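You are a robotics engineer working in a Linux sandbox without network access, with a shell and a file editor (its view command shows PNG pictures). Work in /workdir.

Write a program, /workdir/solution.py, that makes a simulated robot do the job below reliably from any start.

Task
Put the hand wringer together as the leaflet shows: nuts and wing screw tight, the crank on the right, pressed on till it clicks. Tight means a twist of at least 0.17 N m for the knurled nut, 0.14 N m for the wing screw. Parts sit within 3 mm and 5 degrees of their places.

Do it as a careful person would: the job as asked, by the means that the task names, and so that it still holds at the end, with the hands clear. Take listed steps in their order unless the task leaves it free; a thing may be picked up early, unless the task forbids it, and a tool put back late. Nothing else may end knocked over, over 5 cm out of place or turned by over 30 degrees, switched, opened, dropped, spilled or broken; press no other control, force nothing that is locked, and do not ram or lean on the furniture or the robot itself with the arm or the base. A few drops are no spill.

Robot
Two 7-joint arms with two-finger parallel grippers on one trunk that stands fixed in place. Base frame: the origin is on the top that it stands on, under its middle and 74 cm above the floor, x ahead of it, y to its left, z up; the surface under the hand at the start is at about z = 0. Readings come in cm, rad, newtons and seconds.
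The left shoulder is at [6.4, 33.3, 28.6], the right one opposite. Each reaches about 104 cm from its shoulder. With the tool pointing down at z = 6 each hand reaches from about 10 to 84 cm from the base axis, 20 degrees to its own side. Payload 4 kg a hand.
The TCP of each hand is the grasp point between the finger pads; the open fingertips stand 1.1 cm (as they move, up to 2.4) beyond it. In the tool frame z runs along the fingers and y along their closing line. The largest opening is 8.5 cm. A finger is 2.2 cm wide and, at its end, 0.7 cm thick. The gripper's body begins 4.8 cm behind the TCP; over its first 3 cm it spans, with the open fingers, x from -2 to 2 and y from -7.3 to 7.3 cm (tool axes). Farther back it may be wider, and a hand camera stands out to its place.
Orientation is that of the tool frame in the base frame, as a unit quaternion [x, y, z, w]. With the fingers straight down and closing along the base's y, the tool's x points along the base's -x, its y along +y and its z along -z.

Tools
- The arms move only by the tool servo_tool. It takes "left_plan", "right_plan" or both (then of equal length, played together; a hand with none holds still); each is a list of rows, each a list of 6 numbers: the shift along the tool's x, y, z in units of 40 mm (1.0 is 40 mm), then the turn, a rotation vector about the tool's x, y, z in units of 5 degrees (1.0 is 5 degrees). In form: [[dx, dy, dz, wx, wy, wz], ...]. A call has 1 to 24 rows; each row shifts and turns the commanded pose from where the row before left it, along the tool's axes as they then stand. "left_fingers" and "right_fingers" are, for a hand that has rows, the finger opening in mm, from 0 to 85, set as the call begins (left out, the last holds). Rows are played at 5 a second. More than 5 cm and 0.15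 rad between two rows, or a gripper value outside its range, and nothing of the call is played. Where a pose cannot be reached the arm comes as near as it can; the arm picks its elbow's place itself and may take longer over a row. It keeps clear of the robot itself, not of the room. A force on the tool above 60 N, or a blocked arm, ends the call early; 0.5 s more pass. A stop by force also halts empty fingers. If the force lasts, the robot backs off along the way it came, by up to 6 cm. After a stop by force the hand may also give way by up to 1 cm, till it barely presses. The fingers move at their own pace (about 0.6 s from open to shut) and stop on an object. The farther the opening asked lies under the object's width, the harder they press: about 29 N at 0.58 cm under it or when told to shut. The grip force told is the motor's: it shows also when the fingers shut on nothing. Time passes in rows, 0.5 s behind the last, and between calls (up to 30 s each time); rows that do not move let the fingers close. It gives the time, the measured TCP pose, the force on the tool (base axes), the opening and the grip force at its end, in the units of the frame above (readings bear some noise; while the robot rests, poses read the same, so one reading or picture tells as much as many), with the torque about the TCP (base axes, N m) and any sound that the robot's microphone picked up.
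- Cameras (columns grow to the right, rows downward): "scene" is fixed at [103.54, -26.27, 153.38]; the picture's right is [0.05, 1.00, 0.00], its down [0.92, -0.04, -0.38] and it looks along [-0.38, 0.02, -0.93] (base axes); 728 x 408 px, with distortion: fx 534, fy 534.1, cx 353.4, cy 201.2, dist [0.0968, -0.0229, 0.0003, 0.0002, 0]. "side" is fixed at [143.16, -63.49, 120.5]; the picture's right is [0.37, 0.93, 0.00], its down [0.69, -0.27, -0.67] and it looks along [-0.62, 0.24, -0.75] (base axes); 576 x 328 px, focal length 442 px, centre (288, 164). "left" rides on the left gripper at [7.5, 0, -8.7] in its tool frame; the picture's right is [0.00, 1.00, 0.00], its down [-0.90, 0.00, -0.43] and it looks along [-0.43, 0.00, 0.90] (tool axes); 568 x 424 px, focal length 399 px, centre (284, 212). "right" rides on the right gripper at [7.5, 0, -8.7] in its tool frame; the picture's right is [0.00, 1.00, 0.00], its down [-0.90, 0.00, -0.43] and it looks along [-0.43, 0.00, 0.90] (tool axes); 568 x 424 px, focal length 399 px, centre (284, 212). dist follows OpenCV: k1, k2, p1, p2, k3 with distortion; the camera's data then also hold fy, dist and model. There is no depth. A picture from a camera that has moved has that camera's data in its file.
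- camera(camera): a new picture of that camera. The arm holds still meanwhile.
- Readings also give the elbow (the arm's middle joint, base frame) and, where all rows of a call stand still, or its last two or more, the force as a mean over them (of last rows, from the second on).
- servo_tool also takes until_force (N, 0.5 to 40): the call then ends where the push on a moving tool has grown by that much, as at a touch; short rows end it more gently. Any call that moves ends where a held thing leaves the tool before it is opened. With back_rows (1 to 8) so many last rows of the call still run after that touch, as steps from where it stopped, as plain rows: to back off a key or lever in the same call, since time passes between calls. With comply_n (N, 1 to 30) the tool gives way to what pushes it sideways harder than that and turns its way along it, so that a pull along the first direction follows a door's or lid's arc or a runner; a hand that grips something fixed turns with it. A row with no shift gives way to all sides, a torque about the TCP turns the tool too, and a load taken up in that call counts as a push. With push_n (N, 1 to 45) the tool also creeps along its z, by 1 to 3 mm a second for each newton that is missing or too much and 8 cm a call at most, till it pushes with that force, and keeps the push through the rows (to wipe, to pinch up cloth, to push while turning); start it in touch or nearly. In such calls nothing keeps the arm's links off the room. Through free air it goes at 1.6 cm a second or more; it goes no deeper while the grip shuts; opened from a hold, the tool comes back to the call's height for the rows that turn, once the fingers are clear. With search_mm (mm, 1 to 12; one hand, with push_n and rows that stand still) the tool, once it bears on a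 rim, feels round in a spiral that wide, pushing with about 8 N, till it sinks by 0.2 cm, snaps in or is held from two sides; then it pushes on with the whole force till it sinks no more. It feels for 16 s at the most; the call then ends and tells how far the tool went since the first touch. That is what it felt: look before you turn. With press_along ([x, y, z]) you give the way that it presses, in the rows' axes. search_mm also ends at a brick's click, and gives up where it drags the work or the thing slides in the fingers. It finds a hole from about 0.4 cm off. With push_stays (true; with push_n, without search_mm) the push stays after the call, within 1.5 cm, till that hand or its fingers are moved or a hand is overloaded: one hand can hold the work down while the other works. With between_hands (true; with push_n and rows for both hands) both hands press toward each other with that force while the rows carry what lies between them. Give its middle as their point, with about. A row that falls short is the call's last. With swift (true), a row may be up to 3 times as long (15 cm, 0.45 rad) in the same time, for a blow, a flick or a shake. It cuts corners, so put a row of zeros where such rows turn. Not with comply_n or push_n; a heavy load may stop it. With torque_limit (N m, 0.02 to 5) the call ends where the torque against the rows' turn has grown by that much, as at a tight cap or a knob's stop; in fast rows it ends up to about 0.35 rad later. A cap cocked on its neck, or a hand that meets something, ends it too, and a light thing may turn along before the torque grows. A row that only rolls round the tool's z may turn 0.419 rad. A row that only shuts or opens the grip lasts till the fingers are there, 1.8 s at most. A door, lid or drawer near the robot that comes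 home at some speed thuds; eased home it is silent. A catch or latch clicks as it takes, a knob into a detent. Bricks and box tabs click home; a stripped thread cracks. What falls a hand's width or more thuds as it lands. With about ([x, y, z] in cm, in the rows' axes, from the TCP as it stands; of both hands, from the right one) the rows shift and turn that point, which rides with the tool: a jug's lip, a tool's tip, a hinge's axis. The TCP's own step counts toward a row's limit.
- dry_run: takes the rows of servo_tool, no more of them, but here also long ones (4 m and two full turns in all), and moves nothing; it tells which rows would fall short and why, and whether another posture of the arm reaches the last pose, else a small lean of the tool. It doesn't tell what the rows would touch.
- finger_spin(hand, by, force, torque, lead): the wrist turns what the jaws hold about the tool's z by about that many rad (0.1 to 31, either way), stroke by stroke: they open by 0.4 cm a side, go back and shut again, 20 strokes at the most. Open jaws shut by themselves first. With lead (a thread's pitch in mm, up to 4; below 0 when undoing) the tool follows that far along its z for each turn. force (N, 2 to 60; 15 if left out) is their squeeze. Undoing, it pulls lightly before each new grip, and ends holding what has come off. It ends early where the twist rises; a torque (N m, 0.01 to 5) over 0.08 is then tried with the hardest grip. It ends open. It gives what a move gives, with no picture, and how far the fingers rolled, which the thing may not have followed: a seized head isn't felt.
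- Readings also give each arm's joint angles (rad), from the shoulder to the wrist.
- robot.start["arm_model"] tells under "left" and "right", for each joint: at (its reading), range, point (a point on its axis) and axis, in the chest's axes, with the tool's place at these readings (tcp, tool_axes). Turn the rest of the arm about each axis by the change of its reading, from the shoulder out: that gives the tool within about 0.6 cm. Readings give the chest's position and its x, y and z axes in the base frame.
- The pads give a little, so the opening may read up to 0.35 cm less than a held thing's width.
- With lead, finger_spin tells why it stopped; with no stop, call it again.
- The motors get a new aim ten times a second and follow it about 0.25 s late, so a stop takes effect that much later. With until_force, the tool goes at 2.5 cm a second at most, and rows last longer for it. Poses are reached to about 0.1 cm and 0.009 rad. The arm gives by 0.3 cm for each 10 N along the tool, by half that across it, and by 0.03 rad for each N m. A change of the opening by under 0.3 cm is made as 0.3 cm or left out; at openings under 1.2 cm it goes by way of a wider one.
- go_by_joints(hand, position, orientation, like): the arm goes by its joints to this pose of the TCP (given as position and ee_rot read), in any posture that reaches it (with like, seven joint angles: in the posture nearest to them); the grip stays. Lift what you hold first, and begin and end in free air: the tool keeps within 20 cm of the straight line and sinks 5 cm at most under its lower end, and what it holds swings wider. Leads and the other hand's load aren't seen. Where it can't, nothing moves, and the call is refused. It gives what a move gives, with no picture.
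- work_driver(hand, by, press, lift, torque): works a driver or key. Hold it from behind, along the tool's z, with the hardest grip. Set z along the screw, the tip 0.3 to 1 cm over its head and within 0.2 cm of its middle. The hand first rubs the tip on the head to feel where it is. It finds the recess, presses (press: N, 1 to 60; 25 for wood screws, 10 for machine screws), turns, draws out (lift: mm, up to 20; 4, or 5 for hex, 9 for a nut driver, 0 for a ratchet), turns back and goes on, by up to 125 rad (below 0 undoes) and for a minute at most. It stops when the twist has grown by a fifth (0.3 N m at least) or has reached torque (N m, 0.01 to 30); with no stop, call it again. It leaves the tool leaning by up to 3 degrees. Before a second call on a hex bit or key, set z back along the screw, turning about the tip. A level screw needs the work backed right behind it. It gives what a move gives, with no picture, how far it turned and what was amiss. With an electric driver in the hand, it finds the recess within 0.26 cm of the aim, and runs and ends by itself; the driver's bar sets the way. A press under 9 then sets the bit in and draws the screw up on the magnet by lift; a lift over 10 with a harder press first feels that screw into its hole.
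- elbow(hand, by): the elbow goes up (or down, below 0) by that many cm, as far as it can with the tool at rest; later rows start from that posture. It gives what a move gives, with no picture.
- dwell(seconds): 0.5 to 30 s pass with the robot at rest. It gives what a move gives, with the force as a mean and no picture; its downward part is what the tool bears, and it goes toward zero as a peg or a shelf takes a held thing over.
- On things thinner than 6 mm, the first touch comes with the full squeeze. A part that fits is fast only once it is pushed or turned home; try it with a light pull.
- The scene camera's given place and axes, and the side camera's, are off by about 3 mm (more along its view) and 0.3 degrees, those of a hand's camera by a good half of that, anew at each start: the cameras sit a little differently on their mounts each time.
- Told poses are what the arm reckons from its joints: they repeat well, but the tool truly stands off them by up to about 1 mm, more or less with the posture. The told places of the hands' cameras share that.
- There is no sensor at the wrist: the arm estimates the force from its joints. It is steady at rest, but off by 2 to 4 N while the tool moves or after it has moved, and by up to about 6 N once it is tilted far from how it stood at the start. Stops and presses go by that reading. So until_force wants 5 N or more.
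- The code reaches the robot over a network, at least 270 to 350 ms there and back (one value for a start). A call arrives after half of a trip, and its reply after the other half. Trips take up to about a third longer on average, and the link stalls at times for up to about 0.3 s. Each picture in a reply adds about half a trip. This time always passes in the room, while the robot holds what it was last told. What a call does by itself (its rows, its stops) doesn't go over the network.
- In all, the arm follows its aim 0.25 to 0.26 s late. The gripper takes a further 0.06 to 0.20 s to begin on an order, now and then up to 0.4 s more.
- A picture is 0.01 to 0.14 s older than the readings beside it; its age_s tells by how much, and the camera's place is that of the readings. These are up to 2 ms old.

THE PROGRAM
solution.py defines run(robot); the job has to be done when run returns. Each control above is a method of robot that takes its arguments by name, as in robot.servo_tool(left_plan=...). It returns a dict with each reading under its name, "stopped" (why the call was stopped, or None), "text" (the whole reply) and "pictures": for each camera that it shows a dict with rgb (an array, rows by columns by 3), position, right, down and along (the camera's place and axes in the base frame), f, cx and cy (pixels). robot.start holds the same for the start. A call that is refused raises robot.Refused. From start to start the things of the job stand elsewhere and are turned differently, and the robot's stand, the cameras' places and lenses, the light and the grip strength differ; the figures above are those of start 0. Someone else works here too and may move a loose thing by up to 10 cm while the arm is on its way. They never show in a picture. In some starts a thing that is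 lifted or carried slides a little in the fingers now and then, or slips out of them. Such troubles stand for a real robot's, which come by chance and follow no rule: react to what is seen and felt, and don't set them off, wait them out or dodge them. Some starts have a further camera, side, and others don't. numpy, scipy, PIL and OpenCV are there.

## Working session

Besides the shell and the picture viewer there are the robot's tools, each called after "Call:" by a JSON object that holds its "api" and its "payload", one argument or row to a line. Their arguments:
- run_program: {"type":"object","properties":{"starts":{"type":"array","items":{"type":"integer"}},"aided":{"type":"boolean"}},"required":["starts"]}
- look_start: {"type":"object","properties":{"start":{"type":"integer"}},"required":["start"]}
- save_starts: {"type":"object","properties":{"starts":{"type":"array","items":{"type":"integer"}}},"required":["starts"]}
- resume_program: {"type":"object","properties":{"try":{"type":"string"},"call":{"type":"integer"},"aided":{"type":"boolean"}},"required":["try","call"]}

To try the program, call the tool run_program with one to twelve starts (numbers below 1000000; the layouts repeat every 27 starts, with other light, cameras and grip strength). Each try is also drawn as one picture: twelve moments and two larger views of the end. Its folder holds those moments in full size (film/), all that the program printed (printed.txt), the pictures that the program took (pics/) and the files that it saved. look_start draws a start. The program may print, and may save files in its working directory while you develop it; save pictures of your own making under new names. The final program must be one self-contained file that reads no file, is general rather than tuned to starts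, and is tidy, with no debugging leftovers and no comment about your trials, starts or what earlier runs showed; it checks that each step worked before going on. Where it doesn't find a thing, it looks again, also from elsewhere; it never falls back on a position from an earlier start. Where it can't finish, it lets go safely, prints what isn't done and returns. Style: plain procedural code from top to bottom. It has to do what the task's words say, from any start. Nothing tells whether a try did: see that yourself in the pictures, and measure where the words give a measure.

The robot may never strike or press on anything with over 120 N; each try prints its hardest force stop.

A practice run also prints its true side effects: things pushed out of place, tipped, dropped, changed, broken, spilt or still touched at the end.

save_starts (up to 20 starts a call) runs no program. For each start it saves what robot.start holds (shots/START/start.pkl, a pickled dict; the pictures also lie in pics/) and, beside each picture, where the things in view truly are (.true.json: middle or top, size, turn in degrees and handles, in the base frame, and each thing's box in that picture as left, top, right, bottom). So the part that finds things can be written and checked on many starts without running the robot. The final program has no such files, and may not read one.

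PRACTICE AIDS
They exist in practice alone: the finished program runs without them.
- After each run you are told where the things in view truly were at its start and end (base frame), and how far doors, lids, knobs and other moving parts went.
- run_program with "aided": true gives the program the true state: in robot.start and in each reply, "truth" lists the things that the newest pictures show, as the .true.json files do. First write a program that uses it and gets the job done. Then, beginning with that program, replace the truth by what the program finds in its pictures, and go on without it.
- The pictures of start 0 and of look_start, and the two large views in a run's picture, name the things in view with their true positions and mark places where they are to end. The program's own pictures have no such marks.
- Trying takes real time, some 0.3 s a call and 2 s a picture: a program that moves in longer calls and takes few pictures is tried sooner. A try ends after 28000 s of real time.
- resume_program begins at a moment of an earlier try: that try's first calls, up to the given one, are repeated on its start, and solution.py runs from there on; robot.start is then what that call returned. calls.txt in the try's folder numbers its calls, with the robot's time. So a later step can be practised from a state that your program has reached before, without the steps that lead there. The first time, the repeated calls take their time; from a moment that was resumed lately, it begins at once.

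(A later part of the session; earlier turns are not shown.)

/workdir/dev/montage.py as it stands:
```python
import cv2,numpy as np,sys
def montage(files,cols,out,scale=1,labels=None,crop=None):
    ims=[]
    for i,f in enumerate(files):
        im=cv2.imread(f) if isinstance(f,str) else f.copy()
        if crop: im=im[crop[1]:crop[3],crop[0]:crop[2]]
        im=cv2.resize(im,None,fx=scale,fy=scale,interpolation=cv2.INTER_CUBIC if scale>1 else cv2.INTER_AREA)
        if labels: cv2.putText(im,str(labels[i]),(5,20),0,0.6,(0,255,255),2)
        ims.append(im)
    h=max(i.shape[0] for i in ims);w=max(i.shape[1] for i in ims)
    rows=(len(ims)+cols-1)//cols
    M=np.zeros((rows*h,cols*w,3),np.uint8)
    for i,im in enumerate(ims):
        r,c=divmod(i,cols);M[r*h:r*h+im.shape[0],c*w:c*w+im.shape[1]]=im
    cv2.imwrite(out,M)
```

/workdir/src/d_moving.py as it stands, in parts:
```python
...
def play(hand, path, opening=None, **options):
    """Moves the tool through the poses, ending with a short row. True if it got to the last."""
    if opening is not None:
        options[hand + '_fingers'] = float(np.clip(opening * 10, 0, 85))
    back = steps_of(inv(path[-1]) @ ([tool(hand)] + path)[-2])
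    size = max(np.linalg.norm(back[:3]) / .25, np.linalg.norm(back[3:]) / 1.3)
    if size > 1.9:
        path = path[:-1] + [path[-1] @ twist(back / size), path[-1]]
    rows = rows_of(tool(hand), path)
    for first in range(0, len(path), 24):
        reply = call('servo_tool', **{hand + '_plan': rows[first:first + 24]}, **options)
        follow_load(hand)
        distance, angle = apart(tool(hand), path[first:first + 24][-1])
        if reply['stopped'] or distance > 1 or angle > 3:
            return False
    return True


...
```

View /workdir/v/a.png

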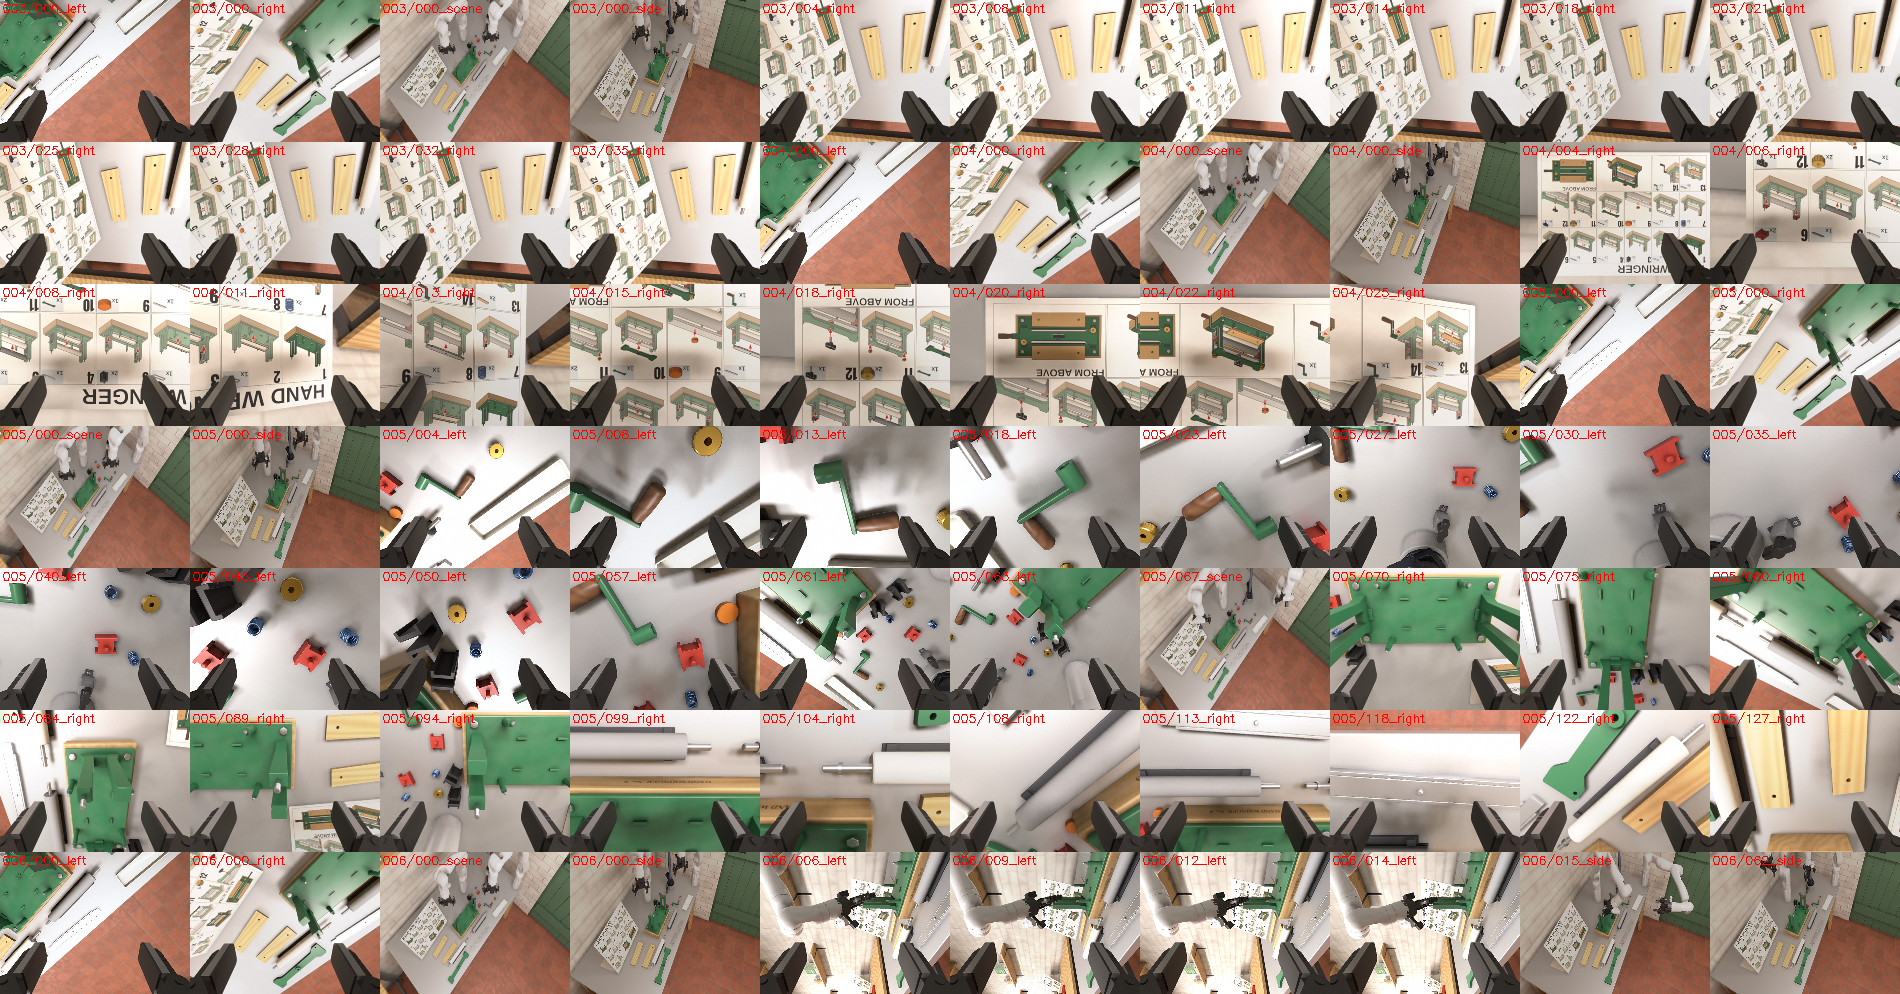

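```bash
cd /workdir && python3 - <<'E'
import glob,cv2,numpy as np,sys
sys.path.insert(0,'dev')
from montage import montage
def L(f,rot=False,crop=None,s=1.6):
    im=cv2.imread(f)
    if crop: im=im[crop[1]:crop[3],crop[0]:crop[2]]
    if rot: im=im[::-1,::-1]
    return cv2.resize(im,(760,560),interpolation=cv2.INTER_CUBIC)
montage([L('runs/004_start0/pics/025_right.png',True,(100,20,480,300)),L('runs/004_start0/pics/022_right.png',True,(150,20,530,300)),L('runs/005_start0/pics/018_left.png',False,(180,40,500,276)),L('runs/005_start0/pics/104_right.png',False,(90,100,400,328))],2,'v/a.png')
E
```

```text
(no output)
```

View /workdir/v/a.png

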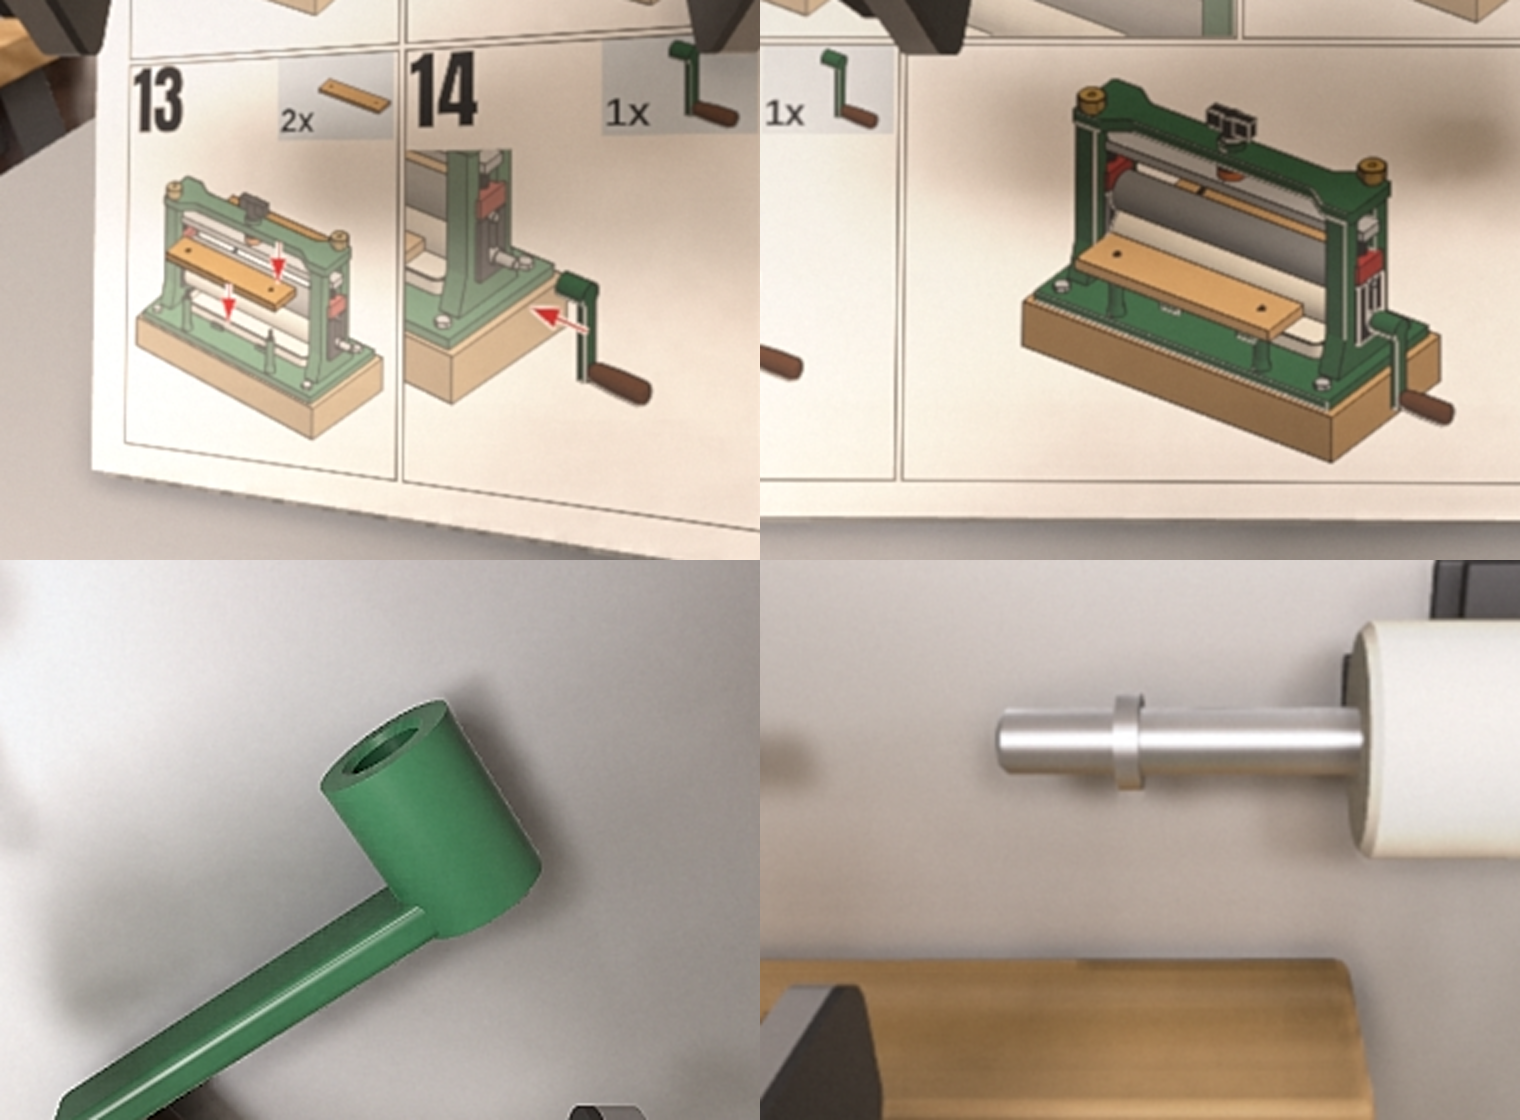

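```bash
cd /workdir && for r in runs/01[2-6]_*; do grep -B2 -A4 "left the tool" $r/log.txt | sed -E "s/servo_tool //; s/'//g; s/_plan//; s/ +/ /g; s/\[ /[/g" | cut -c1-230 | grep -vE "^(p[0-9]+)? ?(check|on frame)" | sed "s#^#${r#runs/} #"; done | head -80
```

```text
013_start2 p133 in hand [0.9 0.73] [0.06 0. -0.11 -0. 0.07 0. ]
013_start2 entry 13.47 stop 3.6 top 14.05
013_start2 #135 257.7 {left: 24} [17.31 4.83 33.93] [179.99 0.02 138.29] F[-0.4, 0.6, 0.8] w2.18 g0.0 heard: thud, thud | stopped in row 24 (left hand): the held thing left the tool; the commanded pose is now the measured one
013_start2 MISHAP the bearing block has slipped out of the fingers
013_start2 again bearing block 12 0.0 None
013_start2 #137 260.8 {left: 9, left_fingers: 85.0} [15.1 4.3 26.96] [-179.68 -0.06 -165.07] F[-1.5, 0.0, 2.5] w8.53 g0.0 
013_start2 p138again bearing block 15 0.0 None
013_start9 #40 107.3 {right: 6, until_force: 7} [34.74 -21.03 2.38] [179.92 0.29 -6.32] F[-0.7, 1.7, 1.9] w7.2 g0.2 
013_start9 #41 109.5 {right: 3, right_fingers: 51.0} [34.75 -21.04 2.39] [179.92 0.29 -6.42] F[-0.6, 2.0, 1.6] w5.8 g36.3 
013_start9 #42 111.0 {right: 4} [34.61 -20.96 6.17] [179.7 -0.32 -6.32] F[-0.9, 1.1, -0.2] w4.96 g0.1 stopped in row 4 (right hand): the held thing left the tool; the commanded pose is now the measured one
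013_start9 MISHAP the drip pan has slipped out of the fingers
013_start9 #43 112.8 {right: 4} [34.65 -20.92 12.19] [179.7 -0.32 -6.32] F[0.8, 0.4, 0.0] w5.16 g0.0 
013_start9 again drip pan 12 0.0 None
013_start9 #45 115.3 {right: 5, right_fingers: 85.0} [36.86 -21.56 26.95] [-179.98 -0.18 -14.83] F[-0.2, 0.2, 0.3] w8.52 g0.0 
015_start2 #39 100.9 {right: 6, until_force: 7} [33.22 -20.27 2.26] [-179.91 0.19 0.03] F[1.5, -0.1, 1.3] w7.21 g0.1 
015_start2 #40 103.0 {right: 3, right_fingers: 51.0} [33.2 -20.25 2.29] [179.71 -0.09 0.03] F[0.6, -0.7, 1.7] w5.85 g39.0 
015_start2 #41 104.5 {right: 4} [33.22 -20.41 6.31] [-179.91 0.19 0.03] F[1.0, -0.8, -0.6] w5.17 g1.6 stopped in row 4 (right hand): the held thing left the tool; the commanded pose is now the measured one
015_start2 MISHAP the drip pan has slipped out of the fingers
015_start2 #42 106.1 {right: 4} [33.29 -20.35 12.36] [-179.91 0.19 0.13] F[0.9, 1.1, -0.1] w5.17 g0.1 
015_start2 again drip pan 12 0.0 None
015_start2 #44 108.4 {right: 5, right_fingers: 85.0} [35.48 -19.78 26.89] [179.77 0.21 14.79] F[1.7, 0.3, -0.6] w8.53 g0.2 
015_start2 --
015_start2 #208 377.7 {right: 8, until_force: 7} [25.09 2.6 2.77] [-179.95 11.91 -81.15] F[1.0, 0.5, 1.4] w4.32 g0.1 hardest press of base, trunk or arm so far: 60 N | stops so far: 1
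015_start2 #209 379.8 {right: 3, right_fingers: 22.0} [25.09 2.59 2.79] [-179.95 11.91 -81.15] F[1.1, 0.6, 1.6] w2.92 g38.9 hardest press of base, trunk or arm so far: 60 N | stops so far: 1
015_start2 #210 381.4 {right: 4} [25.08 2.52 6.76] [179.99 12.22 -80.75] F[1.3, -0.2, 2.0] w2.24 g0.0 hardest press of base, trunk or arm so far: 60 N | stops so far: 1 | stopped in row 4 (right hand): the held thing left the tool; the comma
015_start2 MISHAP the pressure block has slipped out of the fingers
015_start2 #211 383.0 {right: 4} [25.07 2.54 12.81] [179.94 12.12 -80.75] F[1.8, 0.0, 0.3] w2.24 g0.1 hardest press of base, trunk or arm so far: 60 N | stops so far: 1
015_start2 again pressure block 12 0.0 None
015_start2 #213 388.6 {right: 22} [-6.49 22.6 41.84] [-179.92 -0.37 -174.82] F[0.9, -1.0, 0.2] w2.24 g0.1 hardest press of base, trunk or arm so far: 60 N | stops so far: 1
015_start2 --
015_start2 p332 in hand [0.82 1. ] [-0.39 0. 0.55 -0. 3.29 0. ]
015_start2 entry 2.09 stop 0.0 top 6.26
015_start2 #334 578.1 {right: 11} [21.98 -3.36 24.05] [179.99 13.47 -77.39] F[1.1, 0.2, 1.6] w1.05 g0.1 heard: thud | hardest press of base, trunk or arm so far: 60 N | stops so far: 1 | stopped in row 8 (right hand): the held thing left the
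015_start2 MISHAP the spring has slipped out of the fingers
015_start2 again spring 12 0.0 None
015_start2 #336 582.8 {right: 18} [-6.53 22.62 41.89] [-179.67 -0.03 -175.08] F[1.3, -0.4, 0.5] w1.05 g0.0 hardest press of base, trunk or arm so far: 60 N | stops so far: 1
015_start2 #338 586.9 {left: 13, left_fingers: 85.0} [19.52 -1.79 26.97] [-179.81 0.09 165.57] F[1.3, 1.6, 1.8] w8.53 g0.2 hardest press of base, trunk or arm so far: 60 N | stops so far: 1
015_start2 --
015_start2 #362 628.9 {right: 6, until_force: 7} [26.46 -1.63 3.24] [179.7 11.91 -82.07] F[1.9, -0.5, 1.4] w3.13 g0.1 hardest press of base, trunk or arm so far: 60 N | stops so far: 1
015_start2 #363 630.7 {right: 3, right_fingers: 10.0} [26.49 -1.7 3.49] [-179.85 11.96 -81.66] F[0.1, 0.3, 7.4] w1.43 g19.8 hardest press of base, trunk or arm so far: 60 N | stops so far: 1
015_start2 #364 631.8 {right: 4} [26.46 -1.47 6.28] [179.68 11.65 -82.22] F[1.2, -1.1, 0.9] w0.82 g0.0 hardest press of base, trunk or arm so far: 60 N | stops so far: 1 | stopped in row 3 (right hand): the held thing left the tool; the comm
015_start2 MISHAP the spring has slipped out of the fingers
015_start2 #365 633.4 {right: 4} [26.45 -1.41 12.37] [179.74 11.5 -82.21] F[1.5, -1.7, 2.3] w1.05 g0.2 hardest press of base, trunk or arm so far: 60 N | stops so far: 1
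015_start2 again spring 12 0.0 None
015_start2 #367 638.6 {right: 20} [-6.4 22.55 41.96] [-179.99 -0.15 -175.19] F[0.9, -0.3, -1.0] w1.05 g0.0 hardest press of base, trunk or arm so far: 60 N | stops so far: 1
015_start9 p112 in hand [0.87 0.69] [-0.05 0. 0.02 0. 0.12 -0. ]
015_start9 entry 13.34 stop 4.05 top 14.11
015_start9 #114 255.6 {right: 24} [-12.99 -0.73 34.11] [179.89 23.94 -90.04] F[0.1, 2.7, 0.5] w2.23 g0.1 heard: thud | stopped in row 24 (right hand): the held thing left the tool; the commanded pose is now the measured one
015_start9 MISHAP the bearing block has slipped out of the fingers
015_start9 again bearing block 12 0.0 None
015_start9 #116 259.5 {right: 11, right_fingers: 85.0} [-14.58 -1.58 26.97] [-179.87 0.15 -134.96] F[0.2, 0.8, 1.8] w8.52 g0.1 
015_start9 p117again bearing block 15 0.05 [-1.98 -10.63 0. ] [-0.07 0.04 -4.2 ]
```

```bash
cd /workdir && sed -E "s/servo_tool //; s/'//g; s/_plan//; s/ +/ /g; s/\[ /[/g; s/hardest press[^|]*\| stops so far: [0-9]+ ?\|?//" runs/016_start20/log.txt | cut -c1-330 | sed -n '14,62p'
```

```text
p422 TRUE knurled nut [-13.05 -2.4 25.69] off [-0.09 -0.1 0.05] tilt 4 yaw 48.0
#423 719.5 {right: 3} [-13.19 -2.45 26.31] [179.87 4.43 -135.26] F[0.1, -0.9, 2.2] w2.43 g18.2 stops so far: 1, the hardest at 65 N
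p424 TRUE knurled nut [-13.12 -2.33 24.19] off [-0.1 -0.06 0.06] tilt 4 yaw 48.0
 on frame right [0.89 0.48] [0.02 -0.04 -0.04 0.04 0.1 0.12]
p425 TRUE knurled nut [-13.12 -2.33 24.29] off [-0.1 -0.06 0.16] tilt 4 yaw 48.0
 on frame left [0.78 0.29] [0.05 -0.05 -0.05 0.03 -0.06 0.03]
 in hand [0.89 0.74] [0.06 -0. -0.18 0. 1.01 0. ]
#426 722.1 {right: 3} [-13.09 -2.48 26.1 ] [180. 5.57 -134.79] F[1.4, -1.5, 2.1] w2.43 g17.6 stops so far: 1, the hardest at 65 N
p427 TRUE knurled nut [-12.98 -2.33 23.99] off [-0.04 -0. -0.11] tilt 5 yaw 48.0
 on frame right [0.86 0.48] [0.02 -0.05 -0.05 0.02 0.1 0.13]
p428 TRUE knurled nut [-12.98 -2.33 23.99] off [-0.04 -0. -0.11] tilt 5 yaw 48.0
 on frame left [0.79 0.29] [0.05 -0.05 -0.05 0.03 -0.07 0.03]
 in hand [0.84 0.74] [0.02 -0. 0.01 -0. 0.1 0. ]
#429 724.8 {right: 3} [-13.11 -2.44 26.1 ] [180. 5.57 -134.79] F[1.5, -0.5, 2.8] w2.43 g18.2 stops so far: 1, the hardest at 65 N
#430 726.8 {right: 6, until_force: 6} [-13.04 -2.5 25.2 ] [180. 5.23 -134.79] F[2.0, -0.9, 3.2] w2.43 g18.4 stops so far: 1, the hardest at 65 N | stopped in row 6 (right hand): the force on the tool changed by as much as was asked; the commanded pose now lies on the rows line, as far along as the tool got
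#431 728.2 {right: 3, until_force: 6} [-13.04 -2.52 25.19] [179.77 5.69 -134.8 ] F[1.4, -0.8, 2.8] w2.43 g18.0 stops so far: 1, the hardest at 65 N | stopped in row 3 (right hand): the force on the tool changed by as much as was asked; the commanded pose now lies on the rows line, as far along as the tool got
short 0.68
#432 dwell {seconds: 0.5} [903s] stops so far: 1, the hardest at 65 N
[1.3, -0.8, 2.6] [0.3, 0.01, 0.2]
p433 TRUE knurled nut [-12.91 -2.4 23.09] off [-0. -0.02 -0.08] tilt 0 yaw 47.0
 on frame right [0.86 0.48] [0. -0.04 -0.04 0.04 0.11 0.13]
p434 TRUE knurled nut [-12.91 -2.4 23.09] off [-0. -0.02 -0.08] tilt 0 yaw 47.0
 on frame left [0.8 0.29] [0.05 -0.05 -0.05 0.03 -0.07 0.03]
 in hand [0.89 0.78] [0.01 0. 0.01 0. 4.79 -0. ]
#435 747.9 finger_spin {hand: right, by: 3.1, torque: 0.22, lead: 1.0} [-13.09 -2.46 25.16] [175.71 2.48 167.05] F[1.1, 0.3, 1.7] w3.65 g0.1 stops so far: 1, the hardest at 65 N | fingers rolled: 3.107 | strokes: 2
[0.08, 0.26, 0.17] -0.51
p436 TRUE knurled nut [28.9 17.52 0.81] off [0.05 0.02 0.01] tilt 0 yaw 106.0
 TRUE knurled nut [-12.91 -2.4 23.09] off [0.02 -0. -0.08] tilt 0 yaw -133.0
#437 780.9 finger_spin {hand: right, by: 6.3, torque: 0.22, lead: 1.0} [-12.99 -2.54 25.14] [174.97 2.56 166.1 ] F[0.3, -0.6, 0.9] w3.78 g0.0 stops so far: 1, the hardest at 65 N | fingers rolled: 6.301 | strokes: 4
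[0.32, -0.1, 0.15] -0.68
p438 TRUE knurled nut [28.9 17.52 0.81] off [0.05 0.02 0.01] tilt 0 yaw 106.0
 TRUE knurled nut [-12.91 -2.4 22.89] off [0.02 0. -0.28] tilt 0 yaw -134.0
#439 844.1 finger_spin {hand: right, by: 31, torque: 0.22, lead: 1.0} [-13.07 -2.55 25.13] [-177.95 -5.17 26.1 ] F[-1.0, 0.3, 1.3] w3.71 g0.0 stops so far: 1, the hardest at 65 N | fingers rolled: 15.01 | strokes: 6
[0.05, -0.09, 0.05] -2.96
p440 TRUE knurled nut [28.9 17.52 0.81] off [0.05 0.02 0.01] tilt 0 yaw 106.0
 TRUE knurled nut [-12.91 -2.4 22.69] off [0.02 0. -0.48] tilt 0 yaw 86.0
#441 922.1 finger_spin {hand: right, by: 31, torque: 0.22, lead: 1.0} [-13.04 -2.54 25.11] [179.35 5.55 -138.61] F[0.4, -0.7, 1.1] w3.71 g0.1 stops so far: 1, the hardest at 65 N | fingers rolled: 13.247 | strokes: 7 | stopped: the twist at the wrist rose to the torque asked for
[0.06, -0.03, 0.02] 0.07
p442 TRUE knurled nut [28.9 17.52 0.81] off [0.05 0.02 0.01] tilt 0 yaw 106.0
 TRUE knurled nut [-12.91 -2.4 22.49] off [0.02 0. -0.68] tilt 0 yaw 43.0
#443 924.2 {right: 4} [-13.05 -2.51 30.13] [179.24 5.43 -138.62] F[0.9, 0.5, 0.9] w3.71 g0.0 stops so far: 1, the hardest at 65 N
===== nut 1 443
relay knurled nut
#445 927.5 {right: 9} [-6.44 22.42 41.96] [-179.96 0.16 -174.63] F[-0.1, -1.1, 0.5] w3.71 g0.0 stops so far: 1, the hardest at 65 N
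#446 dry left hand would fall short: row 23, 24 (row 23: the arm would meet the other arm; short by 0.8 cm and 0.0 rad; no clear posture reaches the last pose from here; it does with the tool turned by [-0.262, 0.052, 0.0] rad about the base axes)
#447 dry left hand would fall short: row 24 (row 24: the arm would meet the robots body; short by 1.8 cm and 0.017 rad; no clear posture reaches the last pose from here; it does with the tool turned by [-0.262, 0.052, 0.0] rad about the base axes)
#448 dry left hand would fall short: row 23, 24 (row 23: the arm would meet the robots body; short by 0.8 cm and 0.0 rad; no clear posture reaches the last pose from here; it does with the tool turned by [-0.262, 0.052, 0.0] rad about the base axes)
#449 dry left hand would fall short: row 24 (row 24: the arm would meet the robots body; short by 1.7 cm and 0.0 rad; no clear posture reaches the last pose from here; it does with the tool turned by [-0.262, 0.052, 0.0] rad about the base axes)
#450 dry left hand would fall short: row 23, 24 (row 23: the arm would meet the other arm; short by 0.8 cm and 0.0 rad; no clear posture reaches the last pose from here; it does with the tool turned by [-0.262, 0.052, 0.0] rad about the base axes)
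```

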